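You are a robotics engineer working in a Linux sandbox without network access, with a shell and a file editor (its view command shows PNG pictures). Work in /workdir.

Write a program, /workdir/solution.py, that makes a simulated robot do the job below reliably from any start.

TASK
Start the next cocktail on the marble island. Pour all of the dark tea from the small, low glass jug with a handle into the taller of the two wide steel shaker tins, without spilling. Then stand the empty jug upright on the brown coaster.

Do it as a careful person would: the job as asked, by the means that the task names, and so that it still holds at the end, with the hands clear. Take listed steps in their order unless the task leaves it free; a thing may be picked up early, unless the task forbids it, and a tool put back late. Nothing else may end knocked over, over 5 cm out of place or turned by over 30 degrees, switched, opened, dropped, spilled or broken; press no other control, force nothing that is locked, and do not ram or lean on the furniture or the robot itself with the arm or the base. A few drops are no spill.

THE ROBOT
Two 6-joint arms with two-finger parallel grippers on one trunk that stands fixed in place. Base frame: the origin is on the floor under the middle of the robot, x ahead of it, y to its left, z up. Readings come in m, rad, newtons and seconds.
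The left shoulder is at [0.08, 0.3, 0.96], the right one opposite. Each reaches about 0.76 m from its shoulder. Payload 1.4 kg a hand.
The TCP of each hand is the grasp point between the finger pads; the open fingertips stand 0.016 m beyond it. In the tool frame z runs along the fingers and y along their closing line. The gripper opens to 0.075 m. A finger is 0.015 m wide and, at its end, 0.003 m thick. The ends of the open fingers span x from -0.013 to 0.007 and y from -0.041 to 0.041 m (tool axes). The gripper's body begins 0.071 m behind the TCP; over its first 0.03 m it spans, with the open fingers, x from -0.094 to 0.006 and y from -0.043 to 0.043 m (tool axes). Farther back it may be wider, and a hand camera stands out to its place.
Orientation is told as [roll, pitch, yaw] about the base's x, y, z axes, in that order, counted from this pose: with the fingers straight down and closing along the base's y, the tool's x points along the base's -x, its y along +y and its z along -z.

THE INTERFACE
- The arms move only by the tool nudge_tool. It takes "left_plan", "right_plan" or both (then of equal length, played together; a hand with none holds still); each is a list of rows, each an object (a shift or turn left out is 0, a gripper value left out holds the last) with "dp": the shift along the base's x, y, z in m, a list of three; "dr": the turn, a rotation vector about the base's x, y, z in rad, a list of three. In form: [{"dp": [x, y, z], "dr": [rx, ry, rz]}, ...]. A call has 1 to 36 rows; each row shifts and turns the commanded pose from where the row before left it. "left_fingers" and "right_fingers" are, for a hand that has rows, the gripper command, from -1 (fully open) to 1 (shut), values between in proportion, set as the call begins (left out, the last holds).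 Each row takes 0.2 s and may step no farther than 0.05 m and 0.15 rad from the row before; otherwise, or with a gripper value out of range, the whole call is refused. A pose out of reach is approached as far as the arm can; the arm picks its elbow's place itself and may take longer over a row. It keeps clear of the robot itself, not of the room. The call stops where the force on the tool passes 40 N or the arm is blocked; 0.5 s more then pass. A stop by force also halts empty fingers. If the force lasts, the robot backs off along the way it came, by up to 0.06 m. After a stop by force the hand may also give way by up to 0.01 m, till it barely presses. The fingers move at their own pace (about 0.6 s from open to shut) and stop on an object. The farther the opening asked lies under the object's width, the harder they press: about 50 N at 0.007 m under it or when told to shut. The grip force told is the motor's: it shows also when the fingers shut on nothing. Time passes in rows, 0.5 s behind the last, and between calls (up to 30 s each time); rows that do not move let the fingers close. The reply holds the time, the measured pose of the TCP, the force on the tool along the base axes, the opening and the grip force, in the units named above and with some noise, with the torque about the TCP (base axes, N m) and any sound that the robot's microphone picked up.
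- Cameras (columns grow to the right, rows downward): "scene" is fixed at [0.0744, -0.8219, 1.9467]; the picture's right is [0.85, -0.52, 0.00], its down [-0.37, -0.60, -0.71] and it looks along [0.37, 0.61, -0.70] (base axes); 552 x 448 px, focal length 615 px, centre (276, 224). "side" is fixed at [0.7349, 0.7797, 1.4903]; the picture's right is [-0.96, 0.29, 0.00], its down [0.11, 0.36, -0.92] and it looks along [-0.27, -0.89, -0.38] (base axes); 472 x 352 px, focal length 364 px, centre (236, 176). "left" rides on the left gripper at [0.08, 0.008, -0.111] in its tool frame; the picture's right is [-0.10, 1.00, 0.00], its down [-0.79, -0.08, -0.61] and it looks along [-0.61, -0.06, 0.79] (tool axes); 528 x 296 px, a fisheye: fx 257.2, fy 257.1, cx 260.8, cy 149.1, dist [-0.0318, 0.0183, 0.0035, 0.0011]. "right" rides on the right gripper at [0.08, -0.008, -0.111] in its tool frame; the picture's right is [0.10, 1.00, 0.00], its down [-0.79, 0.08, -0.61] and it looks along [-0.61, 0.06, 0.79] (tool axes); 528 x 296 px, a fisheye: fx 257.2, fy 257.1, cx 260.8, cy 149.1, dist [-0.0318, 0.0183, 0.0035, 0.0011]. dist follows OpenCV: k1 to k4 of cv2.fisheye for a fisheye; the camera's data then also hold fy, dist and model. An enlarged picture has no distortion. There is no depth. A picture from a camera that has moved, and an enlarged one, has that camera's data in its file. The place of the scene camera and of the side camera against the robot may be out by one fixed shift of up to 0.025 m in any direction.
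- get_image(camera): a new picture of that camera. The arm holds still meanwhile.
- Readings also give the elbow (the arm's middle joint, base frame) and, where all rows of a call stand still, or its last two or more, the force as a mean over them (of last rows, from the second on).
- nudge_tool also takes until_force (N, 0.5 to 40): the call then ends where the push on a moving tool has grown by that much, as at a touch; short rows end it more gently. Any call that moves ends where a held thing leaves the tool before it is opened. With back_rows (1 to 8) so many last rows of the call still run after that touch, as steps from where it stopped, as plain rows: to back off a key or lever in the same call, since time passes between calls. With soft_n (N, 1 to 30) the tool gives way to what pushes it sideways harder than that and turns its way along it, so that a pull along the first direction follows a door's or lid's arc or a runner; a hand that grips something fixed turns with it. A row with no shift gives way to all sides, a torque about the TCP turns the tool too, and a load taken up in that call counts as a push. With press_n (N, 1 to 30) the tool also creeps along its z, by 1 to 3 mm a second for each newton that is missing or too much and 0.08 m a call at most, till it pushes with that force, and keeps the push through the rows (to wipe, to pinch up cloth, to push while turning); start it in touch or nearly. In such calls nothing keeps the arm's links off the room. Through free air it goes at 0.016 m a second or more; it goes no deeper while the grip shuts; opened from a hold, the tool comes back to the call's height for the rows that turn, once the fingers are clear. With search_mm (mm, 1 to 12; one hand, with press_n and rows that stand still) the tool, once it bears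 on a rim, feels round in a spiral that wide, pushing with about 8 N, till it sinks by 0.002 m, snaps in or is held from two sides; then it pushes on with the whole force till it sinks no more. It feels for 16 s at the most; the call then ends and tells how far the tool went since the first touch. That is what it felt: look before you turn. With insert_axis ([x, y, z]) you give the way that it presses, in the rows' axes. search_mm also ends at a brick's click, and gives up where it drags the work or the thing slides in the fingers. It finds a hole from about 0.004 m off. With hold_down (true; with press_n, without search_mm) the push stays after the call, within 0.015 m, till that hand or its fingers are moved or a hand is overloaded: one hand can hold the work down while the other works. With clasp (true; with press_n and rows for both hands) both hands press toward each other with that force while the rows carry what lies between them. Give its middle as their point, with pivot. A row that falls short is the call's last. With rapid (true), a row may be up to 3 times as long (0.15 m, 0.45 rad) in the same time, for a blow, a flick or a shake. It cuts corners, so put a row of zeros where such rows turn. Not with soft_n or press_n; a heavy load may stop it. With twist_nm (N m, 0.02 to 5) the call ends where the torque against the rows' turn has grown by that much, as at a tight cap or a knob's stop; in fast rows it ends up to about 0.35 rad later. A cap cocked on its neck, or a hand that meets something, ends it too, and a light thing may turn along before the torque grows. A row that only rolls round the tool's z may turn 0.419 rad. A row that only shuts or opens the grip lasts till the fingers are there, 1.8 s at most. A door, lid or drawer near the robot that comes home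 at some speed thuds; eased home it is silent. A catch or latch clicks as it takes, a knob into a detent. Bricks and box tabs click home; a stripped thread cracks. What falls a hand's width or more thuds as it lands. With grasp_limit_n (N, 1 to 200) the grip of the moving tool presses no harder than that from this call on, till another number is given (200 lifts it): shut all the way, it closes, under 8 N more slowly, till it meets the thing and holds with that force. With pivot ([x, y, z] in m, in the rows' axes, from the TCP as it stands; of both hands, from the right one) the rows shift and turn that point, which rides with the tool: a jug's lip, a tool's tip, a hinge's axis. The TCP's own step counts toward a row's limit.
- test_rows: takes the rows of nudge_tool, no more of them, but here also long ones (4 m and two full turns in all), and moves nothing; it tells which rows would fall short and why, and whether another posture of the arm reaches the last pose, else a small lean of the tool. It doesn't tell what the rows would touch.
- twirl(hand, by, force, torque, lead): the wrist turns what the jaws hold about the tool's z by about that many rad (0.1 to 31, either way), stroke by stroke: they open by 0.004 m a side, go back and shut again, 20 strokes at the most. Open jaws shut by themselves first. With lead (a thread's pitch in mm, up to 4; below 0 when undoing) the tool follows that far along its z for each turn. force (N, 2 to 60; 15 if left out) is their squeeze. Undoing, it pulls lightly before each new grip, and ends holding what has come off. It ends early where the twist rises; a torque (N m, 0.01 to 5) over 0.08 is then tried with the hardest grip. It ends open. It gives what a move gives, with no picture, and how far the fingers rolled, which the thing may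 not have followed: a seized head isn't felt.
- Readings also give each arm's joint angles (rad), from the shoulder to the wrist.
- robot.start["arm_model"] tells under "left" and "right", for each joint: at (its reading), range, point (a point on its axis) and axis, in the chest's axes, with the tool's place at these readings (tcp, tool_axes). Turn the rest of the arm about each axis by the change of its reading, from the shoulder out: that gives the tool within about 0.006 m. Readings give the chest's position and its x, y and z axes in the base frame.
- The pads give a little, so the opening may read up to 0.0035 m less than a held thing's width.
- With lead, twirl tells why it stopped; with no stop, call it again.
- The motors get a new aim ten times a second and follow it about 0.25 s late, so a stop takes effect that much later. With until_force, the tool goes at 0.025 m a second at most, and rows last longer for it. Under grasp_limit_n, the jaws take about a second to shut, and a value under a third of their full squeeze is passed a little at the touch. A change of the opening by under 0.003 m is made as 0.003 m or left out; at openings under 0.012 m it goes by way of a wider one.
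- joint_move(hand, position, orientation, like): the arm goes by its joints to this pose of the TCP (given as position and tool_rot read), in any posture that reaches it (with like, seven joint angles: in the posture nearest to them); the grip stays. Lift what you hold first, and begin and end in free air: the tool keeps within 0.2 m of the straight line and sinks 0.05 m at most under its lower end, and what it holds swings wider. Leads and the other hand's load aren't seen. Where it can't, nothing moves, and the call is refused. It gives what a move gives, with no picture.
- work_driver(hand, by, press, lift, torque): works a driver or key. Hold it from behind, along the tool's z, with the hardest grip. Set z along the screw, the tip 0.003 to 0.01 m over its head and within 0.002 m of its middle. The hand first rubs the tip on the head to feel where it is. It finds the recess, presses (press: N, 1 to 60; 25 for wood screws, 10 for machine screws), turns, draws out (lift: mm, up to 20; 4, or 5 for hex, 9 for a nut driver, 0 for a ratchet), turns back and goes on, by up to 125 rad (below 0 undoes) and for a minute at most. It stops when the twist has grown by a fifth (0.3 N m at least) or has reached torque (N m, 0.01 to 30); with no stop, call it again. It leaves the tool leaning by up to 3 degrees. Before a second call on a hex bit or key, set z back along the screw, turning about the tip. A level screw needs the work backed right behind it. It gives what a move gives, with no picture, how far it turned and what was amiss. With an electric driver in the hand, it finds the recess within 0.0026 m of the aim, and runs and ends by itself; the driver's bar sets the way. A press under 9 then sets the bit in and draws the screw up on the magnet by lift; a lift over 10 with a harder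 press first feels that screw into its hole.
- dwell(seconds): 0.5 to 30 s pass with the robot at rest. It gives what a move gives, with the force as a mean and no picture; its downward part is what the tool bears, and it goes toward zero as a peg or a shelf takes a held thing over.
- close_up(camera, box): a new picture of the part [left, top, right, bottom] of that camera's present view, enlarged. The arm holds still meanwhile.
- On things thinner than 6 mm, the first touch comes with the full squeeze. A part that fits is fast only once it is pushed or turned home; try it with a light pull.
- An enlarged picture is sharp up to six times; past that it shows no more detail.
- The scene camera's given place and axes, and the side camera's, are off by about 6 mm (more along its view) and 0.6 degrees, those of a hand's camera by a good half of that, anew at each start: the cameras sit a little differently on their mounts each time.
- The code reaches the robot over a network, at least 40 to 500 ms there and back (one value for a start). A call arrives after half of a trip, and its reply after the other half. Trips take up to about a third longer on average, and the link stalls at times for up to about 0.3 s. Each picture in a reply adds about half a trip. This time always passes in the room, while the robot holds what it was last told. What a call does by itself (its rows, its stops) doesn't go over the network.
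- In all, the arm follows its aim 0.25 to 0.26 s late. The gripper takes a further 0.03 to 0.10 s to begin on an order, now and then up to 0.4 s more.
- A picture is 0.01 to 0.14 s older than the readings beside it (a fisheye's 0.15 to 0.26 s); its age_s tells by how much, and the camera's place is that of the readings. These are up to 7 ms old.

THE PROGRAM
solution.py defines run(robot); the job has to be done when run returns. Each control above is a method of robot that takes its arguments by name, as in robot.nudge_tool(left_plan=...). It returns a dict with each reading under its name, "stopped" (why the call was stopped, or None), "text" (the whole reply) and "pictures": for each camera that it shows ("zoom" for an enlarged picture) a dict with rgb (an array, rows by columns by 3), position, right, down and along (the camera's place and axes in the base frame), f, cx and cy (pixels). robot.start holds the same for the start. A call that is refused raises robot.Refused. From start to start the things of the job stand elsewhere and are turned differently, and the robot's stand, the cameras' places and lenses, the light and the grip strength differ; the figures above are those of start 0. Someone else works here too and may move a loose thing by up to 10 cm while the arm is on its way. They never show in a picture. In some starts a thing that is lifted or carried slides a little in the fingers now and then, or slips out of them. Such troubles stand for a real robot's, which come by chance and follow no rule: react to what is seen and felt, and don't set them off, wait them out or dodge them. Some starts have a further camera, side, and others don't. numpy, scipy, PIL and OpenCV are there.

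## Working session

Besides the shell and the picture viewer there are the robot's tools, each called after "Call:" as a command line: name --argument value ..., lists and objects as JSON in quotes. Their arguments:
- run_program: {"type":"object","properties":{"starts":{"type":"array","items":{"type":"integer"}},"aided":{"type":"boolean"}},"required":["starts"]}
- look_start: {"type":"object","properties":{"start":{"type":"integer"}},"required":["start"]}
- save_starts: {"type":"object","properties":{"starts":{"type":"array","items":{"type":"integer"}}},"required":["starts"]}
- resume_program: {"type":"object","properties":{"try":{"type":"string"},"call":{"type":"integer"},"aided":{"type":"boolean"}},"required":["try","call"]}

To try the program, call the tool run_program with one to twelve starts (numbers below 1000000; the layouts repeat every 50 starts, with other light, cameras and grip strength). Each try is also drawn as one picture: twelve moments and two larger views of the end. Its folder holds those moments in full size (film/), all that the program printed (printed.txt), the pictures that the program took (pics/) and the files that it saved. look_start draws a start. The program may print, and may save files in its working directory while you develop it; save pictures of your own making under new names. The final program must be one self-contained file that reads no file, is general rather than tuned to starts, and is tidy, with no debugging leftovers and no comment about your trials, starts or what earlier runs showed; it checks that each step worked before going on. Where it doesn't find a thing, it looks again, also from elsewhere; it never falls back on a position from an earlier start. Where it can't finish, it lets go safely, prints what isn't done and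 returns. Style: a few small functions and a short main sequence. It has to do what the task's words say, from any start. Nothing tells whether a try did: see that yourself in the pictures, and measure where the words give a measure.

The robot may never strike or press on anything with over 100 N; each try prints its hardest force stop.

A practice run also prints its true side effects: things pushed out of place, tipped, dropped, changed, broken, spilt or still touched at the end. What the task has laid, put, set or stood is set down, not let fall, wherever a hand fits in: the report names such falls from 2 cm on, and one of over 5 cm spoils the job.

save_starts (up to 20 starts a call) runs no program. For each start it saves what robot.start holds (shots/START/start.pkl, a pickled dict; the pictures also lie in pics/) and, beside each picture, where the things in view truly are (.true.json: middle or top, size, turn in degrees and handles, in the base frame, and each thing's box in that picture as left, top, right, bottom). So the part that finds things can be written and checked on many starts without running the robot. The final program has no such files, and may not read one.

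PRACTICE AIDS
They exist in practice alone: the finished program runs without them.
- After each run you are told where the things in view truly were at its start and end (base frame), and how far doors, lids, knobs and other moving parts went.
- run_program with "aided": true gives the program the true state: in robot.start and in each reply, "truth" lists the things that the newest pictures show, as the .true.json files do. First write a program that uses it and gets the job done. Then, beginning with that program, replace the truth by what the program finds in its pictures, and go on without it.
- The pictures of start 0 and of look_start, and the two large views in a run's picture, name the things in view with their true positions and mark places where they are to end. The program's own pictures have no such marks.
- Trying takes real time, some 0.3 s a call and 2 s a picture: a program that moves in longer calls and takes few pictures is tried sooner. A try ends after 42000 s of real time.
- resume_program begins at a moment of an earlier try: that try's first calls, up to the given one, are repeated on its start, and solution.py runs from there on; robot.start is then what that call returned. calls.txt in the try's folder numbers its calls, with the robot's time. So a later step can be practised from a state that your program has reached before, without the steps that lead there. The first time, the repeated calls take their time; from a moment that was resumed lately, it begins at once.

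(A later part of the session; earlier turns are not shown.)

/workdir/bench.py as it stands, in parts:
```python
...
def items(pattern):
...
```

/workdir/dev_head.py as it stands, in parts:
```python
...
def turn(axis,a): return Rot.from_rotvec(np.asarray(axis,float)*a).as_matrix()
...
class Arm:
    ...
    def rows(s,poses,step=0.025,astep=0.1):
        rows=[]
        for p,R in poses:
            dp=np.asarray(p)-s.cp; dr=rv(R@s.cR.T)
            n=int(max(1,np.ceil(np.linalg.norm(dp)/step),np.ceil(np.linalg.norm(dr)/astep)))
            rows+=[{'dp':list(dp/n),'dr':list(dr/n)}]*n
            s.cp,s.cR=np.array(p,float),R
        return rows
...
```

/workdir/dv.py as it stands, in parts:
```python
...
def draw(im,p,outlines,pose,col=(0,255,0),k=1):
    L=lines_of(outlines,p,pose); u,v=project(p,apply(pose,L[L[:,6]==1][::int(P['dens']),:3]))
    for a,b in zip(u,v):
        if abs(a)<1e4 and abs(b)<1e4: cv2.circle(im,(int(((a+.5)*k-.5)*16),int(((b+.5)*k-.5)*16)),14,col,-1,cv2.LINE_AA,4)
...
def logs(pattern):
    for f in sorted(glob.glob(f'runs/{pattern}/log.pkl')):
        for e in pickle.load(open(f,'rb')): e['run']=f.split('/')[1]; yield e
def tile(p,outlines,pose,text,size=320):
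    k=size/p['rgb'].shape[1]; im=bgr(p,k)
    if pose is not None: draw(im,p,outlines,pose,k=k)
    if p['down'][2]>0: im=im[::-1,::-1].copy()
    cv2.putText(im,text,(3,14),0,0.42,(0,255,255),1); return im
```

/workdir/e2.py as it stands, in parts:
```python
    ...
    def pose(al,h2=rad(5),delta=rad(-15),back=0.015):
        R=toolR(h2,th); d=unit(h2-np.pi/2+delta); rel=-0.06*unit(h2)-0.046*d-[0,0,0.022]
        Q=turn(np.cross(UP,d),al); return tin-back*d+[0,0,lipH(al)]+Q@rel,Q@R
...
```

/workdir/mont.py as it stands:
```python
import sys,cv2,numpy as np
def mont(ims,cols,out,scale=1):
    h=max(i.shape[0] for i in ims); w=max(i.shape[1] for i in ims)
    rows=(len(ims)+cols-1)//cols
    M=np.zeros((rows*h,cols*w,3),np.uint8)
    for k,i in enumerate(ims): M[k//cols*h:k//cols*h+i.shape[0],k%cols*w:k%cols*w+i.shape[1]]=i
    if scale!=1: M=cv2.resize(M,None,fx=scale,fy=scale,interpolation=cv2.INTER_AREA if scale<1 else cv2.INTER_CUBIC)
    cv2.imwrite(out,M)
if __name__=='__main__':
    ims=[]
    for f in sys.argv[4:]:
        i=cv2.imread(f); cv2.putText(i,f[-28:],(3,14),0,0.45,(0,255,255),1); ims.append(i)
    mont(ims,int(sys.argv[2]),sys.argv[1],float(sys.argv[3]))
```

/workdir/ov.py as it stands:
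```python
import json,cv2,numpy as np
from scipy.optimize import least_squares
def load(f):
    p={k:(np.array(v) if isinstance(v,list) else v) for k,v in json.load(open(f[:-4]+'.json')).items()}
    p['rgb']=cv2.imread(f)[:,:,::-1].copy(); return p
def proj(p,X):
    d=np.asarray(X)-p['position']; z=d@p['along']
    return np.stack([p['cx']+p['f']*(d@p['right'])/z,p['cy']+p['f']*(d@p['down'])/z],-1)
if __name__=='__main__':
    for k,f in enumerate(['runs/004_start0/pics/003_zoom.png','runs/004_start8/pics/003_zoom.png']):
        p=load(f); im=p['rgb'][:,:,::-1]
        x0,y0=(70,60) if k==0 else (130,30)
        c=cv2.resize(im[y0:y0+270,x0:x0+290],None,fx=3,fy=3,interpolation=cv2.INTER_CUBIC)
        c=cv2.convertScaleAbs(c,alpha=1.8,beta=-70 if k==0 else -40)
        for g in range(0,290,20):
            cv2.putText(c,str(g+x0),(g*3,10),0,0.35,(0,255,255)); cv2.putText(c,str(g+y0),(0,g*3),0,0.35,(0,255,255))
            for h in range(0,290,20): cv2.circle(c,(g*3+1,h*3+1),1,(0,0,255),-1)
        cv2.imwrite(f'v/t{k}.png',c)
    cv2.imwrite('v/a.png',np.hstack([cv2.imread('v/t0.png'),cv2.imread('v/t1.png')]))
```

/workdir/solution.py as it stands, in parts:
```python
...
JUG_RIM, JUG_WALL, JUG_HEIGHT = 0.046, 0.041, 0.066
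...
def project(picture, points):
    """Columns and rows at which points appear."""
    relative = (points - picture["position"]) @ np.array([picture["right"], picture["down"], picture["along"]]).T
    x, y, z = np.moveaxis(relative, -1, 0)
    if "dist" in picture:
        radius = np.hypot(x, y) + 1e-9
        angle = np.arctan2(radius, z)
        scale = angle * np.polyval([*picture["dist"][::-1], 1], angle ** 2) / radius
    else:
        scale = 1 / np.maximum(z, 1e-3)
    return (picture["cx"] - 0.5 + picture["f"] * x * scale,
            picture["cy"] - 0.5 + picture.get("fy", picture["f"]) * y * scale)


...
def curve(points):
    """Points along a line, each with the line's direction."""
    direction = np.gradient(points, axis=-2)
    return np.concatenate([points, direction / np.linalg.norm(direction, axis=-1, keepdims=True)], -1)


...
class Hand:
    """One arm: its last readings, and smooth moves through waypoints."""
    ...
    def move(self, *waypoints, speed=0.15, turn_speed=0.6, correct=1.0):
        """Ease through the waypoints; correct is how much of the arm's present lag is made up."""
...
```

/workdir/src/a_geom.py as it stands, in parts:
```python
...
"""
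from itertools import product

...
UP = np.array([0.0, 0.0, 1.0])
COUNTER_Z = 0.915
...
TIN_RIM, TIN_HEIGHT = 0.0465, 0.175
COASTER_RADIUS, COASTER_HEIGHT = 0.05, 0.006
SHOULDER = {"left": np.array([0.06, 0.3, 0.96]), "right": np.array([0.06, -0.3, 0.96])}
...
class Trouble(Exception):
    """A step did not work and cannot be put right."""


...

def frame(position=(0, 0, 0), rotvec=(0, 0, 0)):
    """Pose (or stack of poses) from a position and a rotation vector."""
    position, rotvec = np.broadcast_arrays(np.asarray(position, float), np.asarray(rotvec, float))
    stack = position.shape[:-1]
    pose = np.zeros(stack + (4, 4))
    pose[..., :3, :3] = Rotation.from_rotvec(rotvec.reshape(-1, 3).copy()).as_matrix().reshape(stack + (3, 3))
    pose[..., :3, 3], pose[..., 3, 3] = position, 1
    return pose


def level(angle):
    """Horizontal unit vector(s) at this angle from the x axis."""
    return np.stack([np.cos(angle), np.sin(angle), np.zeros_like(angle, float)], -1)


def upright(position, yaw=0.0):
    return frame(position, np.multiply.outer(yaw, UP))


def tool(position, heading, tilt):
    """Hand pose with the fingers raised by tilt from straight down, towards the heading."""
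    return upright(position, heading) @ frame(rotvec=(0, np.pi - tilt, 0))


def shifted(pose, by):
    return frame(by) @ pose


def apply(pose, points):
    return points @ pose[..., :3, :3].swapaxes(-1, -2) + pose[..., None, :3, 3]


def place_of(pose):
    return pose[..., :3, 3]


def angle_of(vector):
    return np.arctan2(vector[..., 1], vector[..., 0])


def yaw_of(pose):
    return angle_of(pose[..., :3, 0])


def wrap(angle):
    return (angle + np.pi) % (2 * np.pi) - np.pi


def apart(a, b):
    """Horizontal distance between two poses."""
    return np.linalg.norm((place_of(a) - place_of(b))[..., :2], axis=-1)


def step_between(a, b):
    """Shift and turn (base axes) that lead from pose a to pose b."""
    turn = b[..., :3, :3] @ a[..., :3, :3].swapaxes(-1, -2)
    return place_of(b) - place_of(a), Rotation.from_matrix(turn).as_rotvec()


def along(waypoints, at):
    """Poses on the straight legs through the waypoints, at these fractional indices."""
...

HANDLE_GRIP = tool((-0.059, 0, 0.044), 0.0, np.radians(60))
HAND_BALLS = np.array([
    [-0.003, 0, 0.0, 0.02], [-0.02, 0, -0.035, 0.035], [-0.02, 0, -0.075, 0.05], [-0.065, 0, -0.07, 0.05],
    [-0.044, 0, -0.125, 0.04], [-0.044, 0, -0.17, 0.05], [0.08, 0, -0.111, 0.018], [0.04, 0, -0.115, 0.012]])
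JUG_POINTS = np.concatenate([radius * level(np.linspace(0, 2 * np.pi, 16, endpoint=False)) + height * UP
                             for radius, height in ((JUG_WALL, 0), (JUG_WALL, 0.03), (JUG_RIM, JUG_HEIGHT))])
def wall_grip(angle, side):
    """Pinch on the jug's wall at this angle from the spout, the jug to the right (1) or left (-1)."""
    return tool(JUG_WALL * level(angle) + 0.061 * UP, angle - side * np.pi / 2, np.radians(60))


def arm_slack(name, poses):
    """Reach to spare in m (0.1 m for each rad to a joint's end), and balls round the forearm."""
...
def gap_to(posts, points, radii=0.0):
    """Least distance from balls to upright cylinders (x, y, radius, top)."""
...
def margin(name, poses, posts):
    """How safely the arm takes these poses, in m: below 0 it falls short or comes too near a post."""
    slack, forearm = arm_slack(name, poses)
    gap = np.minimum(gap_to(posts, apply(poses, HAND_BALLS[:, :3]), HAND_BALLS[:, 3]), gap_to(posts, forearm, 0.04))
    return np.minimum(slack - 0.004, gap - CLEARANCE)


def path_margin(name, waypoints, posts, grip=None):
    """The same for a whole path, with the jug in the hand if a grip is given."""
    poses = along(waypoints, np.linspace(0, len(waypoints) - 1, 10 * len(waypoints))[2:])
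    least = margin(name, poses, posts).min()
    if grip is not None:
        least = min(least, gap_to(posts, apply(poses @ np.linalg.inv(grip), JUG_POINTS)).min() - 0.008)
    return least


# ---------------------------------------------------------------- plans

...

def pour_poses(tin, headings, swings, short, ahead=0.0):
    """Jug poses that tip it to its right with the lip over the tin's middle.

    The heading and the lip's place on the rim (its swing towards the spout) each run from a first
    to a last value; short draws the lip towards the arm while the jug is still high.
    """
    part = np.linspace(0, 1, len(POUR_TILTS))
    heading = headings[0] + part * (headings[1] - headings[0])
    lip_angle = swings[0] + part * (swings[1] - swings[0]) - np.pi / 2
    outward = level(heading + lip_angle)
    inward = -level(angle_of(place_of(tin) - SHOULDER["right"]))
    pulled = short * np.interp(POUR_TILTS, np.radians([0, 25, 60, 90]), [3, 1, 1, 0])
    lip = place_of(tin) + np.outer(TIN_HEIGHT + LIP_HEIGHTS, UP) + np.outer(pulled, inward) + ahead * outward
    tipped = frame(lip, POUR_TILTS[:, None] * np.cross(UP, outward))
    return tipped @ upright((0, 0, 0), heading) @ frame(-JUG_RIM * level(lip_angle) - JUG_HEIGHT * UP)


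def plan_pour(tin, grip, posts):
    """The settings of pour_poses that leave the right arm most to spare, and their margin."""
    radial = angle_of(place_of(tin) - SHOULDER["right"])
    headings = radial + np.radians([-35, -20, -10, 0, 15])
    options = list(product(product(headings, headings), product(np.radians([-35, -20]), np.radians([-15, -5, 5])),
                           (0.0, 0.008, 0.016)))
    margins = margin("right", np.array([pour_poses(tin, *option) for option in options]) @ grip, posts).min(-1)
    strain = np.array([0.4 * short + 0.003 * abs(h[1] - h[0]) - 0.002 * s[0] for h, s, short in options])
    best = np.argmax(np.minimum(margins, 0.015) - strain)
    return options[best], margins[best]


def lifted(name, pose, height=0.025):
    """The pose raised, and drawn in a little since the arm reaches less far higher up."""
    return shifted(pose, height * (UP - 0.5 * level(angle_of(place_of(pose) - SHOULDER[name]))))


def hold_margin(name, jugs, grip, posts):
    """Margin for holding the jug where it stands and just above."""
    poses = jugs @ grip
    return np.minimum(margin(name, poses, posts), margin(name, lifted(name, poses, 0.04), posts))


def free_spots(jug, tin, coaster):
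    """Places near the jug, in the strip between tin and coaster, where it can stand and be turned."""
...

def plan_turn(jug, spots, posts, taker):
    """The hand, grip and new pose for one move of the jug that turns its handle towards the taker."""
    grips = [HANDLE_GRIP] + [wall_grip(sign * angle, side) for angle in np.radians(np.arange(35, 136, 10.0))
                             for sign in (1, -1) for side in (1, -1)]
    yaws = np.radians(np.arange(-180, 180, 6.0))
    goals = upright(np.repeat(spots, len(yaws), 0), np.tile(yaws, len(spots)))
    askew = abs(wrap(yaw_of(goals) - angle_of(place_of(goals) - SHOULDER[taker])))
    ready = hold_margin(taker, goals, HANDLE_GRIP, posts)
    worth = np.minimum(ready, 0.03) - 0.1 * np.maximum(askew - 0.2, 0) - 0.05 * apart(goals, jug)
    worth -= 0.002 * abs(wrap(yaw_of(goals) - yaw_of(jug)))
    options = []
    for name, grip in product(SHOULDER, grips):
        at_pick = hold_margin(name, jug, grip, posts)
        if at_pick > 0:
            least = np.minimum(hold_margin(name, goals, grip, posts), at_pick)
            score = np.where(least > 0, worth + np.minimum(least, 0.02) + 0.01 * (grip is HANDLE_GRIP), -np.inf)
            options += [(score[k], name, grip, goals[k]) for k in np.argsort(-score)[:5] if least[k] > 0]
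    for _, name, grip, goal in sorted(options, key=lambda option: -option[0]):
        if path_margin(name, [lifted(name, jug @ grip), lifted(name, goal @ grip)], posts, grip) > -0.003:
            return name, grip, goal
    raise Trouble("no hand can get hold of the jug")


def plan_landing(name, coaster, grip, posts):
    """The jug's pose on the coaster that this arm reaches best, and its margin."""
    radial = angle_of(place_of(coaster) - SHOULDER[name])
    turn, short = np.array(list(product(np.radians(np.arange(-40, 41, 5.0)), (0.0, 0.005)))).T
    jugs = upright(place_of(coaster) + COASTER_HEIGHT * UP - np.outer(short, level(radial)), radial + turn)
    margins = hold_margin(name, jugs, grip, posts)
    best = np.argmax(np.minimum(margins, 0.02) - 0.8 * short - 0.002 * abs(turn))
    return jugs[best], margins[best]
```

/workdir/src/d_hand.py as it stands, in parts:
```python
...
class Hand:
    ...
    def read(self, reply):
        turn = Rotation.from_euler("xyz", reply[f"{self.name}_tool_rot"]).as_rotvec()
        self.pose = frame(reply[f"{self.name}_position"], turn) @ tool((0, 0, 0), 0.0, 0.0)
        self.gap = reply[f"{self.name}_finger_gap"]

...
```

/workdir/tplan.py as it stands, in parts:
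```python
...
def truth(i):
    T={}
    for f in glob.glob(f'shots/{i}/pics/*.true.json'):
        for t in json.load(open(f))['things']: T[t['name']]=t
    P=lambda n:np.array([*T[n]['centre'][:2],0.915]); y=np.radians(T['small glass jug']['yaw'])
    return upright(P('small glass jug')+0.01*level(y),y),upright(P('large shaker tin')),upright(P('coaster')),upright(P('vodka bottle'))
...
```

View /workdir/start0/pics/000_scene.png

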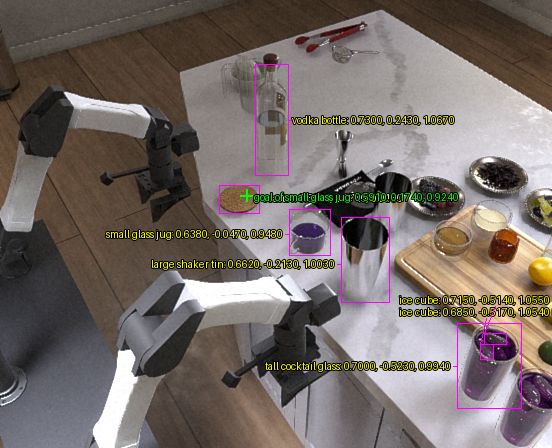

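View /workdir/v/m.png

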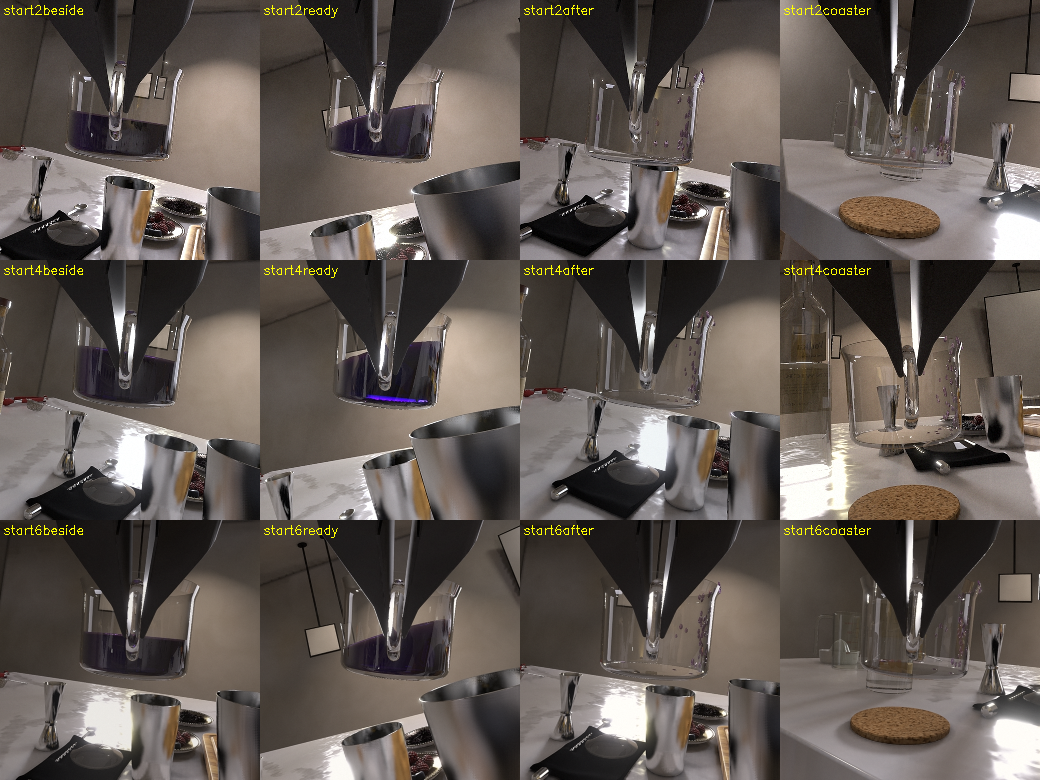

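```bash
cd /workdir && cp src/b_fit.py v/b_fit_dev.py && cat > src/b_fit.py <<'EOF'


# ---------------------------------------------------------------- fitting outlines to pictures

def project(picture, points):
    """Columns and rows at which points appear."""
    relative = (points - picture["position"]) @ np.array([picture["right"], picture["down"], picture["along"]]).T
    x, y, z = np.moveaxis(relative, -1, 0)
    if "dist" in picture:
        radius = np.hypot(x, y) + 1e-9
        angle = np.arctan2(radius, z)
        scale = angle * np.polyval([*picture["dist"][::-1], 1], angle ** 2) / radius
    else:
        scale = 1 / np.maximum(z, 1e-3)
    return (picture["cx"] - 0.5 + picture["f"] * x * scale,
            picture["cy"] - 0.5 + picture.get("fy", picture["f"]) * y * scale)


def pixels_per_metre(picture, point):
    return picture["f"] / np.linalg.norm(point - picture["position"])


def sample(image, columns, rows):
    return cv2.remap(image, columns.astype(np.float32), rows.astype(np.float32), cv2.INTER_LINEAR)


def blurred(image, sigma):
    return cv2.GaussianBlur(image, (0, 0), sigma)


def edge_field(rgb):
    """Direction of edges and thin lines as a doubled-angle vector whatever their contrast, and their strength."""
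    image = blurred(rgb.astype(np.float32), 0.7)
    dx, dy = cv2.Sobel(image, -1, 1, 0, scale=1 / 8), cv2.Sobel(image, -1, 0, 1, scale=1 / 8)
    xx, yy, xy = (dx * dx).sum(-1), (dy * dy).sum(-1), (dx * dy).sum(-1)
    energy = xx + yy
    grain = np.median(energy[::3, ::3]) + 0.1
    weight = 1 / (energy + blurred(energy, 2.0) + 2 * grain)
    strength = -1.5 / (1 + np.sqrt(energy / grain) / 5)
    return np.dstack([(yy - xx) * weight, -2 * xy * weight, strength - strength.mean()])


def curve(points):
    """Points along a line, each with the line's direction."""
    direction = np.gradient(points, axis=0)
    return np.hstack([points, direction / np.linalg.norm(direction, axis=1, keepdims=True)])


def ring(radii, heights, angles):
    return curve(np.reshape(radii, (-1, 1)) * level(angles) + np.outer(heights, UP))


def flanks(radii, heights, eye, grow):
    """The two silhouette lines of a turned body with this profile."""
    z = np.linspace(heights[0], heights[-1], 24)
    radius = np.interp(z, heights, radii) + grow
    opening = np.arccos(np.clip((radius + np.gradient(radius, z) * (eye[2] - z)) / np.hypot(*eye[:2]), -1, 1))
    return np.vstack([ring(radius, z, angle_of(eye) + side * opening) for side in (1, -1)])


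def glass_outline(eye, grow):
    """The jug's rim, flanks and rounded foot as seen from the eye, swollen by grow."""
    front = np.linspace(-1.5, 1.5, 48)
    under = np.arctan2(np.cos(front) * np.hypot(*eye[:2]) - 0.04, eye[2])
    corner = max(0.003 + grow, 0.0)
    return np.vstack([ring(0.0455 + grow, 0.0655, np.linspace(0, 2 * np.pi, 72)),
                      ring(0.0374 + corner * np.cos(under), 0.003 - corner * np.sin(under), angle_of(eye) + front),
                      flanks((0.0406, 0.0412, 0.042, 0.0432, 0.0453), (0.005, 0.016, 0.04, 0.052, 0.061), eye, grow)])


def handle_outline(eye, grow):
    """The two sides of the handle's loop, and the spout."""
    sweep = np.linspace(-1.75, 1.9, 30)
    loop = curve(np.outer(np.cos(sweep), (-0.0182, 0, 0)) + np.outer(np.sin(sweep), (-0.0033, 0, 0.0204))
                 + (-0.0502, 0, 0.0344))
    across = np.cross(loop[:, 3:], eye - loop[:, :3])
    across = np.pad((0.0035 + grow) * across / np.linalg.norm(across, axis=1, keepdims=True), ((0, 0), (0, 3)))
    angles = np.linspace(-0.3, 0.3, 21)
    return np.vstack([loop + across, loop - across, ring(0.0546 + grow - 0.024 * abs(angles), 0.0653, angles)])


def tin_outline(eye, grow):
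    angles = np.linspace(0, 2 * np.pi, 96)
    return np.vstack([ring(0.046 + grow, TIN_HEIGHT + 0.5 * grow * np.cos(angles), angle_of(-eye) + angles),
                      flanks((0.0384, 0.0435, 0.045, 0.0462), (0.06, 0.12, 0.14, 0.17), eye, grow)])


def coaster_outline(eye, grow):
    front = angle_of(eye) + np.linspace(-1.5, 1.5, 36)
    return np.vstack([ring(COASTER_RADIUS + grow, -0.7 * grow, front),
                      ring(COASTER_RADIUS + grow, COASTER_HEIGHT + 0.7 * grow, front + np.pi)])


def lines_of(outlines, picture, pose, gap):
    """Points, directions and weights of a thing's outlines: edges belong on them, and not a gap outside."""
    eye = (picture["position"] - place_of(pose)) @ pose[:3, :3]
    return np.vstack([np.pad(outline(eye, grow), ((0, 0), (0, 1)), constant_values=weight)
                      for outline in outlines for grow, weight in ((-gap, 0.3), (0.0, 1.0), (gap, -0.9))])


def agreement(picture, field, lines, poses):
    """How well the lines at each pose lie on the picture's edges: about 0 by chance."""
    u, v = project(picture, apply(poses, lines[:, :3]))
    ends = project(picture, apply(poses[0], np.stack([lines[:, :3], lines[:, :3] + 0.001 * lines[:, 3:6]])))
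    du, dv = np.diff(ends, axis=1)[:, 0]
    length = np.hypot(du, dv) + 1e-6
    wanted = np.stack([(du * du - dv * dv) / length, 2 * du * dv / length, length], 1)[:, :field.shape[2]] * lines[:, 6:]
    return sample(field, u, v).reshape(len(poses), -1) @ wanted.ravel() / (length.max() * (lines[:, 6] == 1).sum())


def fit(picture, outlines, guess, spread, pivot):
    """The pose near the guess whose outlines fit the picture best, and their agreement.

    spread gives the expected errors along and about the thing's own axes, turns about the pivot.
    """
    def poses_at(offsets):
        steps = offsets * spread
        return guess @ frame(pivot + steps[:, :3], steps[:, 3:]) @ frame(np.negative(pivot))

    random = np.random.default_rng(0)
    directions = edge_field(picture["rgb"])[..., :2].copy()
    scale = pixels_per_metre(picture, place_of(guess) + pivot[2] * UP)
    offsets = np.vstack([np.zeros(6), random.normal(size=(8000, 6))])
    for sigma in np.geomspace(np.clip(0.15 * max(spread[:3]) * scale, 1.5, 6.0), 1.0, 6):
        field = blurred(directions, sigma)
        lines = lines_of(outlines, picture, poses_at(offsets[:1])[0], max(0.002, 1.5 * sigma / scale))
        for _ in range(4):
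            score = agreement(picture, field, lines, poses_at(offsets))
            order = np.argsort(0.004 * (offsets ** 2).sum(1) / sigma - score)[:80]
            best, quality = offsets[order], score[order[0]]
            parents, a, b = best[random.integers(len(best), size=(3, 600))]
            children = parents + random.uniform(0, 0.8, (600, 1)) * (a - b) + 0.01 * sigma * random.normal(size=(600, 6))
            offsets = np.vstack([best, children])
    return poses_at(best[:1])[0], quality


def turned_to_fit(picture, jug, trust):
    """The jug turned about its axis to where handle and spout show; trust favours its present turn."""
    field = blurred(edge_field(picture["rgb"]), 1.6)
    body = lines_of([glass_outline], picture, jug, 0.003)
    width = round(0.0018 * pixels_per_metre(picture, place_of(jug)))
    for u, v in zip(*project(picture, apply(jug, body[body[:, 6] > 0, :3]))):
        cv2.circle(field, (round(u), round(v)), width, (0, 0, 0), -1)
    turns = np.radians(np.arange(0, 360, 3.0))
    poses = jug @ upright((0, 0, 0), turns)
    votes = [agreement(picture, field, lines_of([handle_outline], picture, pose, 0.003), pose[None])[0] for pose in poses]
    return poses[np.argmax(votes + trust * np.cos(turns))]
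EOF
cat > src/c_find.py <<'EOF'


# ---------------------------------------------------------------- finding the things

class Kind(NamedTuple):
    """What a thing looks like."""
    name: str
    outline: Callable
    middle: float       # height of the point that cameras aim at
    disc: tuple         # radius and height of its telling colour, seen from above
    colour: Callable    # that colour's strength, from log red, green and blue against the marble
    sure: float         # agreement from which a fit counts


JUG = Kind("jug", glass_outline, 0.033, (0.039, 0.03), lambda r, g, b: 2.5 * (b - r), 0.1)
TIN = Kind("tall tin", tin_outline, TIN_HEIGHT, (TIN_RIM, TIN_HEIGHT), lambda r, g, b: -0.6 * g - 0.2, 0.15)
COASTER = Kind("coaster", coaster_outline, COASTER_HEIGHT, (COASTER_RADIUS, COASTER_HEIGHT),
               lambda r, g, b: 2 * (r - b) - 0.3, 0.15)


def likely_places(picture, kind):
    """Where on the counter the picture shows a disc of the thing's colour and size, best first."""
    step, (radius, height) = 0.002, kind.disc
    x, y = np.meshgrid(np.arange(0.33, 0.93, step), np.arange(-0.55, 0.55, step), indexing="ij")
    grid = np.dstack([x, y, np.full_like(x, COUNTER_Z)])
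    view = sample(picture["rgb"].astype(np.float32), *project(picture, grid + height * UP))
    light = view.sum(-1)
    marble = np.median(view[light >= 0.6 * np.percentile(light, 90)], 0)
    cue = np.clip(kind.colour(*np.moveaxis(np.log((view + 8) / (marble + 8)), -1, 0)), 0, 1) * (light > 0)
    dv, du = np.mgrid[-34:35, -34:35]
    out, doubled = np.hypot(du, dv) * step / radius, 2 * np.arctan2(dv, du)
    disc, rim, around = (zone / zone.sum() for zone in (out < 0.9, abs(out - 1) < 0.03, (out > 1.1) & (out < 1.35)))
    edges = blurred(edge_field(view), 1.0)
    score = (cv2.filter2D(cue, -1, disc - 0.3 * around) - 3 * cv2.filter2D(edges[..., 0], -1, np.cos(doubled) * rim)
             - 3 * cv2.filter2D(edges[..., 1], -1, np.sin(doubled) * rim))
    peaks = (score == cv2.dilate(score, np.ones((31, 31)))) & (x > 0.4) & (x < 0.82) & (abs(y) < 0.47)
    return upright(grid[peaks][np.argsort(-score[peaks])[:4]])
EOF
sed -i 's/^from itertools import product$/from itertools import product\nfrom typing import Callable, NamedTuple/' src/a_geom.py
python - <<'EOF'
import re
s=open('/workdir/dv.py').read()
s=s.replace("L=lines_of(outlines,p,pose); u,v=project(p,apply(pose,L[L[:,6]==1][::int(P['dens']),:3]))","L=lines_of(outlines,p,pose,0.002); u,v=project(p,apply(pose,L[L[:,6]==1][::2,:3]))")
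open('/workdir/dv.py','w').write(s)
EOF
cat > t3.py <<'EOF'
exec(open('dv.py').read())
from tplan import truth
for cam in ('scene','side'):
  for k,K in enumerate((JUG,TIN,COASTER)):
    out=[];errs=[]
    for i in range(40):
        p=load(f'shots/{i}/pics/000_{cam}.png'); T=place_of(truth(i)[k])[:2]
        P=place_of(likely_places(p,K))[:,:2]; d=np.linalg.norm(P-T,axis=1); j=d.argmin()
        if d[j]>0.06: out.append(f'{i}:none')
        else:
            errs.append(P[j]-T)
            if j>0: out.append(f'{i}:#{j}')
    errs=np.array(errs)*1000
    print(cam,K.name,' '.join(out) if cam=='scene' else f"{len(out)} off, none {sum('none' in o for o in out)}",'| sd',errs.std(0).round(),'max',np.linalg.norm(errs,axis=1).max().round())
EOF
python t3.py; tail -8 runs/009_start5/calls.txt | cut -c1-400; ls runs/009_start5; ls shots/*/pics/000_side.png | wc -l
```

```text
scene jug 13:#1 39:#1 | sd [13. 12.] max 45.0
scene tall tin 39:#2 | sd [12. 11.] max 37.0
scene coaster  | sd [13. 13.] max 39.0
side jug 9 off, none 3 | sd [15. 18.] max 58.0
side tall tin 17 off, none 5 | sd [15. 12.] max 44.0
side coaster 0 off, none 0 | sd [16. 15.] max 44.0
59 77.7 s close_up
60 79.5 s nudge_tool
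61 79.8 s get_image
62 80.2 s close_up
63 82.3 s nudge_tool
64 85.3 s nudge_tool
65 85.5 s get_image
66 85.9 s close_up
calls.txt
film
film.png
log.pkl
pics
printed.txt
solution.py
text.txt
40
```

```bash
cd /workdir && cat > t12.py <<'EOF'
exec(open('dv.py').read())
for run in ('009_start2','009_start4','009_start6','009_start5'):
    M={}
    out=[];tea=[]
    for e in logs(run):
        if e['pose'] is None: continue
        p=e['pic']; c=apply(np.linalg.inv(e['pose']),p['position'][None])[0]
        M.setdefault(e['camera'],[]).append(c)
        z=e['zoom'].get('held')
        if z is not None and e['tag'] in('liftH','beside','after','coaster') and e['gap']>0.003:
            J,q=fit(z,[glass_outline,handle_outline],e['pose']@np.linalg.inv(e['grip']),np.array([.004,.003,.008,.03,.12,.04]),np.array([-0.059,0,0.044]))
            pts=apply(J,0.03*level(np.radians([np.r_[60:131:5,-130:-59:5]]))+0.008*UP)
            rgb=z['rgb'].astype(np.float32)+8; tint=np.log(rgb[...,2]/rgb[...,1]); t2=np.log(rgb[...,2]/rgb[...,0])
            tea.append(f"{e['tag']} q{q:.2f} {np.median(sample(tint,*project(z,pts)))-np.median(tint):.2f} {np.median(sample(t2,*project(z,pts)))-np.median(t2):.2f}")
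    for k,v in M.items(): v=np.array(v)*1000; print(run,k,np.median(v,0).round(1),np.sort(np.linalg.norm(v-np.median(v,0),axis=1)).round(1)[-5:])
    print('   ',' | '.join(tea))
EOF
python t12.py; cat runs/009_start5/text.txt | tail -4
```

```text
009_start2 left [  81.5    7.  -111.2] [0.]
009_start2 right [  80.8   -7.6 -109.1] [1.5 1.6 1.8 2.5 2.8]
    liftH q0.15 0.06 0.11 | beside q0.12 0.25 0.19 | after q0.11 -0.03 -0.03 | coaster q0.14 0.05 0.07
009_start4 left [  80.5    8.5 -110.4] [0.4 0.4 0.5 0.5 0.9]
009_start4 right [  81.1   -8.7 -110.9] [0.8 0.8 1.9 2.1 2.2]
    liftH q0.16 0.23 0.21 | beside q0.14 0.18 0.13 | after q0.12 -0.04 -0.06 | liftH q0.16 0.00 0.01 | coaster q0.16 0.03 0.04
009_start6 left [  80.4    8.5 -110.3] [0.4 0.4 0.4 0.7 0.8]
009_start6 right [  81.3   -8.6 -111.1] [0.8 1.  2.  2.  2. ]
    liftH q0.15 0.33 0.22 | liftH q0.14 0.01 0.03 | beside q0.16 0.20 0.15 | after q0.15 -0.02 -0.03 | coaster q0.14 0.03 0.04
009_start5 left [  80.7    6.8 -110.2] [0.]
009_start5 right [  81.1   -6.7 -109.5] [0.5 0.6 1.1 1.7 1.7]
    
closeH: jug [0.579, 0.029, 0.948] yaw 58.0 tilt 0 z 0.915
atH: jug [0.579, 0.029, 0.948] yaw 58.0 tilt 0 z 0.915
  rose 47
liftH: jug [0.552, 0.013, 0.948] yaw 58.0 tilt 0 z 0.915 true-read [ -4.  -3. -47.] gap 0.0
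```

```bash
cd /workdir && python - <<'EOF'
s=open('src/a_geom.py').read()
s=s.replace('''    """A step did not work and cannot be put right."""''','''    """A step did not work."""''')
s=s.replace('''def step_between(a, b):''','''def bearing(name, pose):
    """Direction in which the pose lies from this arm's shoulder."""
    return angle_of(place_of(pose) - SHOULDER[name])


def stood_up(pose, point):
    """The pose made upright, with this point of it left in place."""
    turned = upright((0, 0, 0), yaw_of(pose))
    return shifted(turned, (apply(pose, point) - apply(turned, point))[0])


def drawn_back(pose, by, up=0.0):
    """The hand's pose moved back from where its fingers point, and up."""
    return shifted(pose, up * UP - by * level(angle_of(pose[:3, 2])))


def step_between(a, b):''')
s=s.replace('''HANDLE_GRIP = tool((-0.059, 0, 0.044), 0.0, np.radians(60))''','''GRIP_TILT = np.radians(60)
HANDLE_GRIP = tool((-0.059, 0, 0.044), 0.0, GRIP_TILT)''')
s=s.replace('''angle - side * np.pi / 2, np.radians(60))
''','''angle - side * np.pi / 2, GRIP_TILT)


def levelled(grip):
    """The grip as it is once the jug has swung back upright about the pinch."""
    return tool(place_of(grip), angle_of(grip[:3, 2]), GRIP_TILT)
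''')
a=s.index('def path_margin'); b=s.index('# ---------------------------------------------------------------- plans')
s=s[:a]+'''def path_risk(name, waypoints, posts, grip=None):
    """The least margin on a path, with the jug in the hand if a grip is given, and how long it runs tight."""
    poses = along(waypoints, np.linspace(0, len(waypoints) - 1, 12 * len(waypoints)))
    margins = margin(name, poses[2:], posts)
    if grip is not None:
        margins = np.minimum(margins, gap_to(posts, apply(poses[2:] @ np.linalg.inv(grip), JUG_POINTS)) - 0.008)
    lengths = np.linalg.norm(np.diff(place_of(poses[1:]), axis=0), axis=1)
    return margins.min(), lengths @ (np.maximum(0.025 - margins, 0) + 0.003) ** 2


'''+s[b:]
s=s.replace('''inward = -level(angle_of(place_of(tin) - SHOULDER["right"]))''','''inward = -level(bearing("right", tin))''')
s=s.replace('''    radial = angle_of(place_of(tin) - SHOULDER["right"])
    headings = radial + np''','''    headings = bearing("right", tin) + np''')
s=s.replace('def pour_poses(tin, headings, swings, short, ahead=0.0):','def pour_poses(tin, headings, swings, short):').replace(' + ahead * outward','')
s=s.replace('''level(angle_of(place_of(pose) - SHOULDER[name]))))''','''level(bearing(name, pose))))''')
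s=s.replace('''angle_of(place_of(goals) - SHOULDER[taker])''','''bearing(taker, goals)''').replace('''radial = angle_of(place_of(coaster) - SHOULDER[name])''','''radial = bearing(name, coaster)''')
s=s.replace('''def lifted(name''','''def beside(tin):
    """The right hand's pose with the jug upright, a little above the tin and to its left."""
    radial = bearing("right", tin)
    place = place_of(tin) + (TIN_HEIGHT + 0.035) * UP - 0.07 * level(radial) + 0.09 * level(radial + np.pi / 2)
    return upright(place, radial) @ HANDLE_GRIP


def overhead(name, pose):
    """A hand pose over this one and within reach, with the jug higher than the tin."""
    reach = min(np.linalg.norm((place_of(pose) - SHOULDER[name])[:2]), 0.52)
    return tool(SHOULDER[name] + reach * level(bearing(name, pose)) + 0.21 * UP, bearing(name, pose), GRIP_TILT)


def lifted(name''')
a=s.index('def plan_turn'); b=s.index('def plan_landing')
s=s[:a]+'''def plan_move(jug, spots, posts, taker, holds):
    """Of these holds (hand, grip) the best one and a new pose for the jug, its handle turned towards the taker."""
    yaws = np.radians(np.arange(-180, 180, 6.0))
    goals = upright(np.repeat(spots, len(yaws), 0), np.tile(yaws, len(spots)))
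    askew = abs(wrap(yaw_of(goals) - bearing(taker, goals)))
    ready = hold_margin(taker, goals, HANDLE_GRIP, posts)
    worth = np.minimum(ready, 0.03) - 0.1 * np.maximum(askew - 0.2, 0) - 0.05 * apart(goals, jug)
    worth -= 0.002 * abs(wrap(yaw_of(goals) - yaw_of(jug)))
    options = []
    for name, grip in holds:
        least = np.minimum(hold_margin(name, goals, grip, posts), max(hold_margin(name, jug, grip, posts), 0.001))
        score = np.where(least > 0, worth + np.minimum(least, 0.02) + 0.01 * (grip is HANDLE_GRIP), -np.inf)
        options += [(score[k], name, grip, goals[k]) for k in np.argsort(-score)[:5] if least[k] > 0]
    for _, name, grip, goal in sorted(options, key=lambda option: -option[0]):
        if path_risk(name, [lifted(name, jug @ grip), lifted(name, goal @ grip)], posts, grip)[0] > -0.003:
            return name, grip, goal
    raise Trouble("no hand can move the jug to a good place")


def possible_holds(jug, posts):
    """Each hand and grip with which the jug can be taken as it stands."""
    grips = [HANDLE_GRIP] + [wall_grip(sign * angle, side) for angle in np.radians(np.arange(35, 136, 10.0))
                             for sign in (1, -1) for side in (1, -1)]
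    return [(name, grip) for name, grip in product(SHOULDER, grips) if hold_margin(name, jug, grip, posts) > 0]


'''+s[b:]
open('src/a_geom.py','w').write(s)
EOF
cat > tplan.py <<'EOF'
exec(open('src/a_geom.py').read())
import json,glob,time
def alltruth(i):
    T={}
    for f in glob.glob(f'shots/{i}/pics/*.true.json'):
        for t in json.load(open(f))['things']: T[t['name']]=t
    return T
def truth(i):
    T=alltruth(i)
    P=lambda n:np.array([*T[n]['centre'][:2],0.915]); y=np.radians(T['small glass jug']['yaw'])
    return upright(P('small glass jug')+0.01*level(y),y),upright(P('large shaker tin')),upright(P('coaster')),upright(P('vodka bottle'))
if __name__=='__main__':
  print(list(alltruth(0)))
  for i in range(40):
    jug,tin,co,bo=truth(i); posts=[(*place_of(tin)[:2],TIN_RIM,1.09)]; B=[(*place_of(bo)[:2],0.04,1.24)]
    def bgap(n,poses,g):
        poses=np.array(poses); return min(gap_to(B,apply(poses,HAND_BALLS[:,:3]),HAND_BALLS[:,3]).min(),gap_to(B,arm_slack(n,poses)[1],0.04).min(),gap_to(B,apply(poses@np.linalg.inv(g),JUG_POINTS)).min())
    o=f'{i:2d} yaw {np.degrees(yaw_of(jug)):4.0f}'; bg=1
    for k in range(5):
        m=hold_margin('right',jug,HANDLE_GRIP,posts)
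        if m>0.004: break
        old=jug
        try: n,g,jug=plan_move(jug,free_spots(jug,tin,co),posts,'right',possible_holds(jug,posts))
        except Trouble as e: o+=' TROUBLE'; break
        bg=min(bg,bgap(n,along([old@g,jug@g],np.linspace(0,1,9)),g))
        o+=f" {n[0]}{'H' if g is HANDLE_GRIP else 'W'}>{np.degrees(yaw_of(jug)):.0f}"
    opt,pm=plan_pour(tin,HANDLE_GRIP,posts); P0=pour_poses(tin,*opt)[0]@HANDLE_GRIP
    up=lifted('right',jug@HANDLE_GRIP,0.04); oh=overhead('right',up)
    r=[path_risk('right',w,posts,HANDLE_GRIP)[0]*1000 for w in ([up,oh],[oh,beside(tin)],[beside(tin),P0])]
    land,lm=plan_landing('right',co,HANDLE_GRIP,posts); ll=plan_landing('left',co,HANDLE_GRIP,posts)[1]
    v=drawn_back(land@HANDLE_GRIP,0.07,0.06)
    r2=[path_risk('right',w,posts,HANDLE_GRIP)[0]*1000 for w in ([beside(tin),overhead('right',v)],[overhead('right',v),v])]
    print(f'{o:32s} hold {m*1000:3.0f} pour {pm*1000:3.0f} land {lm*1000:3.0f} {ll*1000:3.0f}',np.round(r).astype(int),np.round(r2).astype(int),f'bottle {bg*1000:.0f}')
EOF
python tplan.py
```

```text
['small glass jug', 'large shaker tin', 'coaster', 'vodka bottle', 'tall cocktail glass', 'ice cube']
 0 yaw   21                      hold  57 pour   8 land  37  98 [28 30  8] [28 34] bottle 1000
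 1 yaw   59                      hold  16 pour   9 land  68  73 [32 36 11] [28 36] bottle 1000
 2 yaw  163 rW>90 rW>30          hold  72 pour   9 land  67  91 [42 33  9] [28 36] bottle 275
 3 yaw   43                      hold  31 pour   9 land  19  76 [37 36 11] [28 33] bottle 1000
 4 yaw   94 lW>48                hold  38 pour   9 land -10  85 [28 30 11] [28 31] bottle 208
 5 yaw   90 rW>42                hold  34 pour   9 land  36  72 [30 34 11] [28 34] bottle 185
 6 yaw  -18 lH>24                hold  78 pour   9 land   7 104 [28 26 11] [27 32] bottle 219
 7 yaw  -90 lW>24                hold  75 pour   9 land  21  74 [28 36 11] [28 33] bottle 108
 8 yaw   90 lW>36                hold  39 pour   9 land 101  54 [42 36 11] [33 42] bottle 86
 9 yaw   87 lW>42                hold  36 pour   9 land   1  82 [28 32 11] [28 32] bottle 176
10 yaw  -37 lH>18                hold  80 pour   9 land  66  74 [28 32 11] [28 36] bottle 197
11 yaw  -47 lH>18                hold  78 pour   9 land  96  83 [28 32 11] [29 39] bottle 171
12 yaw   90 rW>36                hold  55 pour   9 land 111  76 [28 34 11] [40 50] bottle 168
13 yaw  -79 lW>18                hold 106 pour   9 land  32  74 [28 35 11] [28 34] bottle 150
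14 yaw  -20                      hold  71 pour   9 land  22  99 [28 33 11] [28 33] bottle 1000
15 yaw   -4                      hold  55 pour   9 land  69  82 [27 36 11] [28 36] bottle 1000
16 yaw   27                      hold 108 pour   9 land  -0  94 [28 31 11] [28 32] bottle 1000
17 yaw  -48 lH>18                hold  97 pour   9 land  30  74 [28 34 11] [28 34] bottle 186
18 yaw   90 lW>42                hold  41 pour   9 land  79  74 [34 36 11] [28 37] bottle 127
19 yaw  -19                      hold  37 pour   9 land  49  65 [28 31 11] [28 35] bottle 1000
20 yaw  178 lW>48                hold  52 pour   9 land  -5  62 [28 34 11] [28 32] bottle 169
21 yaw  126 lW>36                hold  37 pour   9 land  85  51 [43 36 11] [28 37] bottle 165
22 yaw   90 rW>36                hold  39 pour   9 land   4  99 [28 29 11] [28 32] bottle 180
23 yaw  115 rW>42                hold  31 pour   9 land -54  98 [28 30 11] [ 28 -10] bottle 237
24 yaw  -79 lH>18                hold  69 pour   9 land  47  97 [28 29 11] [28 35] bottle 100
25 yaw   90 rW>36                hold  24 pour   9 land  50 119 [28 33 10] [28 35] bottle 171
26 yaw   -1                      hold  49 pour   9 land  90  77 [28 33 11] [28 38] bottle 1000
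27 yaw   90 lW>36                hold  35 pour   9 land  29  71 [28 32 11] [28 34] bottle 154
28 yaw    4                      hold  73 pour   9 land  13  66 [28 31  9] [28 33] bottle 1000
29 yaw  -17                      hold  61 pour   9 land 115 100 [28 32 11] [43 52] bottle 1000
30 yaw  176 lW>72                hold  30 pour   9 land  30  69 [28 30 10] [28 34] bottle 45
31 yaw   49                      hold  86 pour   9 land  46  78 [30 34 11] [28 35] bottle 1000
32 yaw  -79 lH>24                hold  53 pour   9 land -10  75 [28 29 11] [28 31] bottle 66
33 yaw  -46 lH>18                hold  98 pour   9 land -11  89 [28 19 11] [23 30] bottle 181
34 yaw    1                      hold  92 pour   9 land  43  80 [28 34 11] [28 35] bottle 1000
35 yaw    3                      hold  76 pour   9 land  17  71 [28 33 11] [28 33] bottle 1000
36 yaw  178 lW>60                hold  75 pour   9 land  31  67 [28 33 11] [28 34] bottle 32
37 yaw   90 rW>36                hold  31 pour   9 land 114  53 [33 36 11] [42 52] bottle 169
38 yaw -171 lW>96 lW>42          hold  98 pour   9 land 118  79 [40 36 11] [45 55] bottle 64
39 yaw   90 lW>48                hold  28 pour   9 land  46  85 [28 30  9] [28 35] bottle 115
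```

```bash
cd /workdir && cat >> src/c_find.py <<'EOF'


def on_counter(pose, picture, is_fixed):
    """The pose put on the counter by what the camera knows least: a fixed one the range, a hand's its pitch."""
    ray, drop = place_of(pose) - picture["position"], picture["position"][2] - COUNTER_Z
    scale = drop / -ray[2] if is_fixed else np.sqrt(max(ray @ ray - drop ** 2, 0) / (ray[:2] @ ray[:2]))
    return upright([*(picture["position"] + scale * ray)[:2], COUNTER_Z], yaw_of(pose))


class Sight:
    """Where the things stand, in the frame that the hands' readings give."""

    def __init__(self, robot, hands):
        self.robot, self.hands = robot, hands
        self.fixed = [camera for camera in ("scene", "side") if camera in robot.start["pictures"]]
        self.at = {}
        self.offset = np.zeros(3)   # from where the fixed cameras see things to where the hands do

    def posts(self, *kinds):
        sizes = {TIN: (TIN_RIM, TIN_HEIGHT), JUG: (JUG_RIM, JUG_HEIGHT)}
        return [(*self.at[kind][:2, 3], sizes[kind][0], self.at[kind][2, 3] + sizes[kind][1])
                for kind in kinds if kind in self.at]

    def shift_all(self, by):
        self.offset = self.offset + by
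        self.at = {kind: shifted(pose, by) for kind, pose in self.at.items()}

    def enlarged(self, camera, pose, height, radius):
        """An enlarged picture of a ball this high over the pose, or None if that is out of view."""
        view = self.robot.start["pictures"][camera]
        if camera in self.hands:
            pose = self.hands[camera].first_pose @ np.linalg.inv(self.hands[camera].pose) @ pose
        point = apply(pose, height * UP)[0]
        centre, size = np.array(project(view, point)), np.array(view["rgb"].shape[1::-1])
        if (centre < 0).any() or (centre > size).any():
            return None
        half = radius * pixels_per_metre(view, point)
        box = [*np.clip(centre - half, 0, size - 20), *np.clip(centre + half, 20, size)]
        return self.robot.close_up(camera=camera, box=[int(edge) for edge in box])["pictures"]["zoom"]

    def measure(self, camera, kind, guess, spread, trust=0.03):
        """The thing's pose near the guess as this camera sees it, or None."""
        picture = self.enlarged(camera, guess, kind.middle, 0.06 + 2 * spread[0])
        if picture is None:
            return None
        pose, quality = fit(picture, [kind.outline], guess, spread, kind.middle * UP)
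        if kind is JUG:
            pose, quality = fit(picture, [glass_outline, handle_outline], turned_to_fit(picture, pose, trust),
                                np.minimum(spread, FINE), kind.middle * UP)
        return pose if quality > kind.sure else None

    def search(self, kind, cameras):
        """Look for the thing all over the counter, and round its last place, with one camera after the other."""
        for camera in cameras:
            is_fixed = camera in self.fixed
            offset = self.offset * is_fixed
            picture = self.robot.get_image(camera=camera)["pictures"][camera]
            guesses = [(pose, FIXED if is_fixed else FAR) for pose in likely_places(picture, kind)]
            if kind in self.at:
                guesses.insert(0, (shifted(self.at[kind], -offset), WIDE))
            for guess, spread in guesses:
                pose = self.measure(camera, kind, guess, spread, trust=0.0)
                if pose is not None and abs(pose[2, 3] - COUNTER_Z) < 0.045:
                    self.at[kind] = shifted(on_counter(pose, picture, True), offset * (1, 1, 0)) if is_fixed else stood_up(pose, kind.middle * UP)
                    return True
        return False
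EOF
python - <<'EOF'
s=open('/workdir/src/c_find.py').read()
s=s.replace('''def likely_places''','''# Expected errors of a guess: along and about the thing's axes, in m and rad.
FIXED = np.array([0.02, 0.02, 0.02, 0.005, 0.005, 0.05])
WIDE = np.array([0.05, 0.05, 0.02, 0.02, 0.02, 0.05])
FAR = np.array([0.025, 0.025, 0.025, 0.04, 0.04, 0.05])
NEAR = np.array([0.013, 0.013, 0.013, 0.04, 0.04, 0.05])
FINE = np.array([0.005, 0.005, 0.005, 0.03, 0.03, 0.05])
HELD = np.array([0.004, 0.003, 0.008, 0.03, 0.12, 0.04])


def likely_places''')
open('/workdir/src/c_find.py','w').write(s)
EOF
cat > survey_main.py <<'EOF'

import pickle
def run(robot):
    H={n:Hand(robot,n) for n in SHOULDER}; S=Sight(robot,H); L=[]; T={t['name']:t for t in robot.start['truth']}
    for h in H.values(): h.move(h.rest,speed=0.25)
    for cam in S.fixed:
        r=robot.get_image(camera=cam); p=r['pictures'][cam]; T.update({t['name']:t for t in r['truth']})
        for K in (JUG,TIN,COASTER):
            for g in likely_places(p,K)[:3 if cam=='scene' else 2]:
                L.append(dict(camera=cam,kind=K.name,guess=g,z=S.enlarged(cam,g,K.middle,0.1),truth=T))
    pickle.dump(L,open('log.pkl','wb'))
EOF
cat src/[a-d]_*.py survey_main.py > solution.py
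```

```text
(no output)
```

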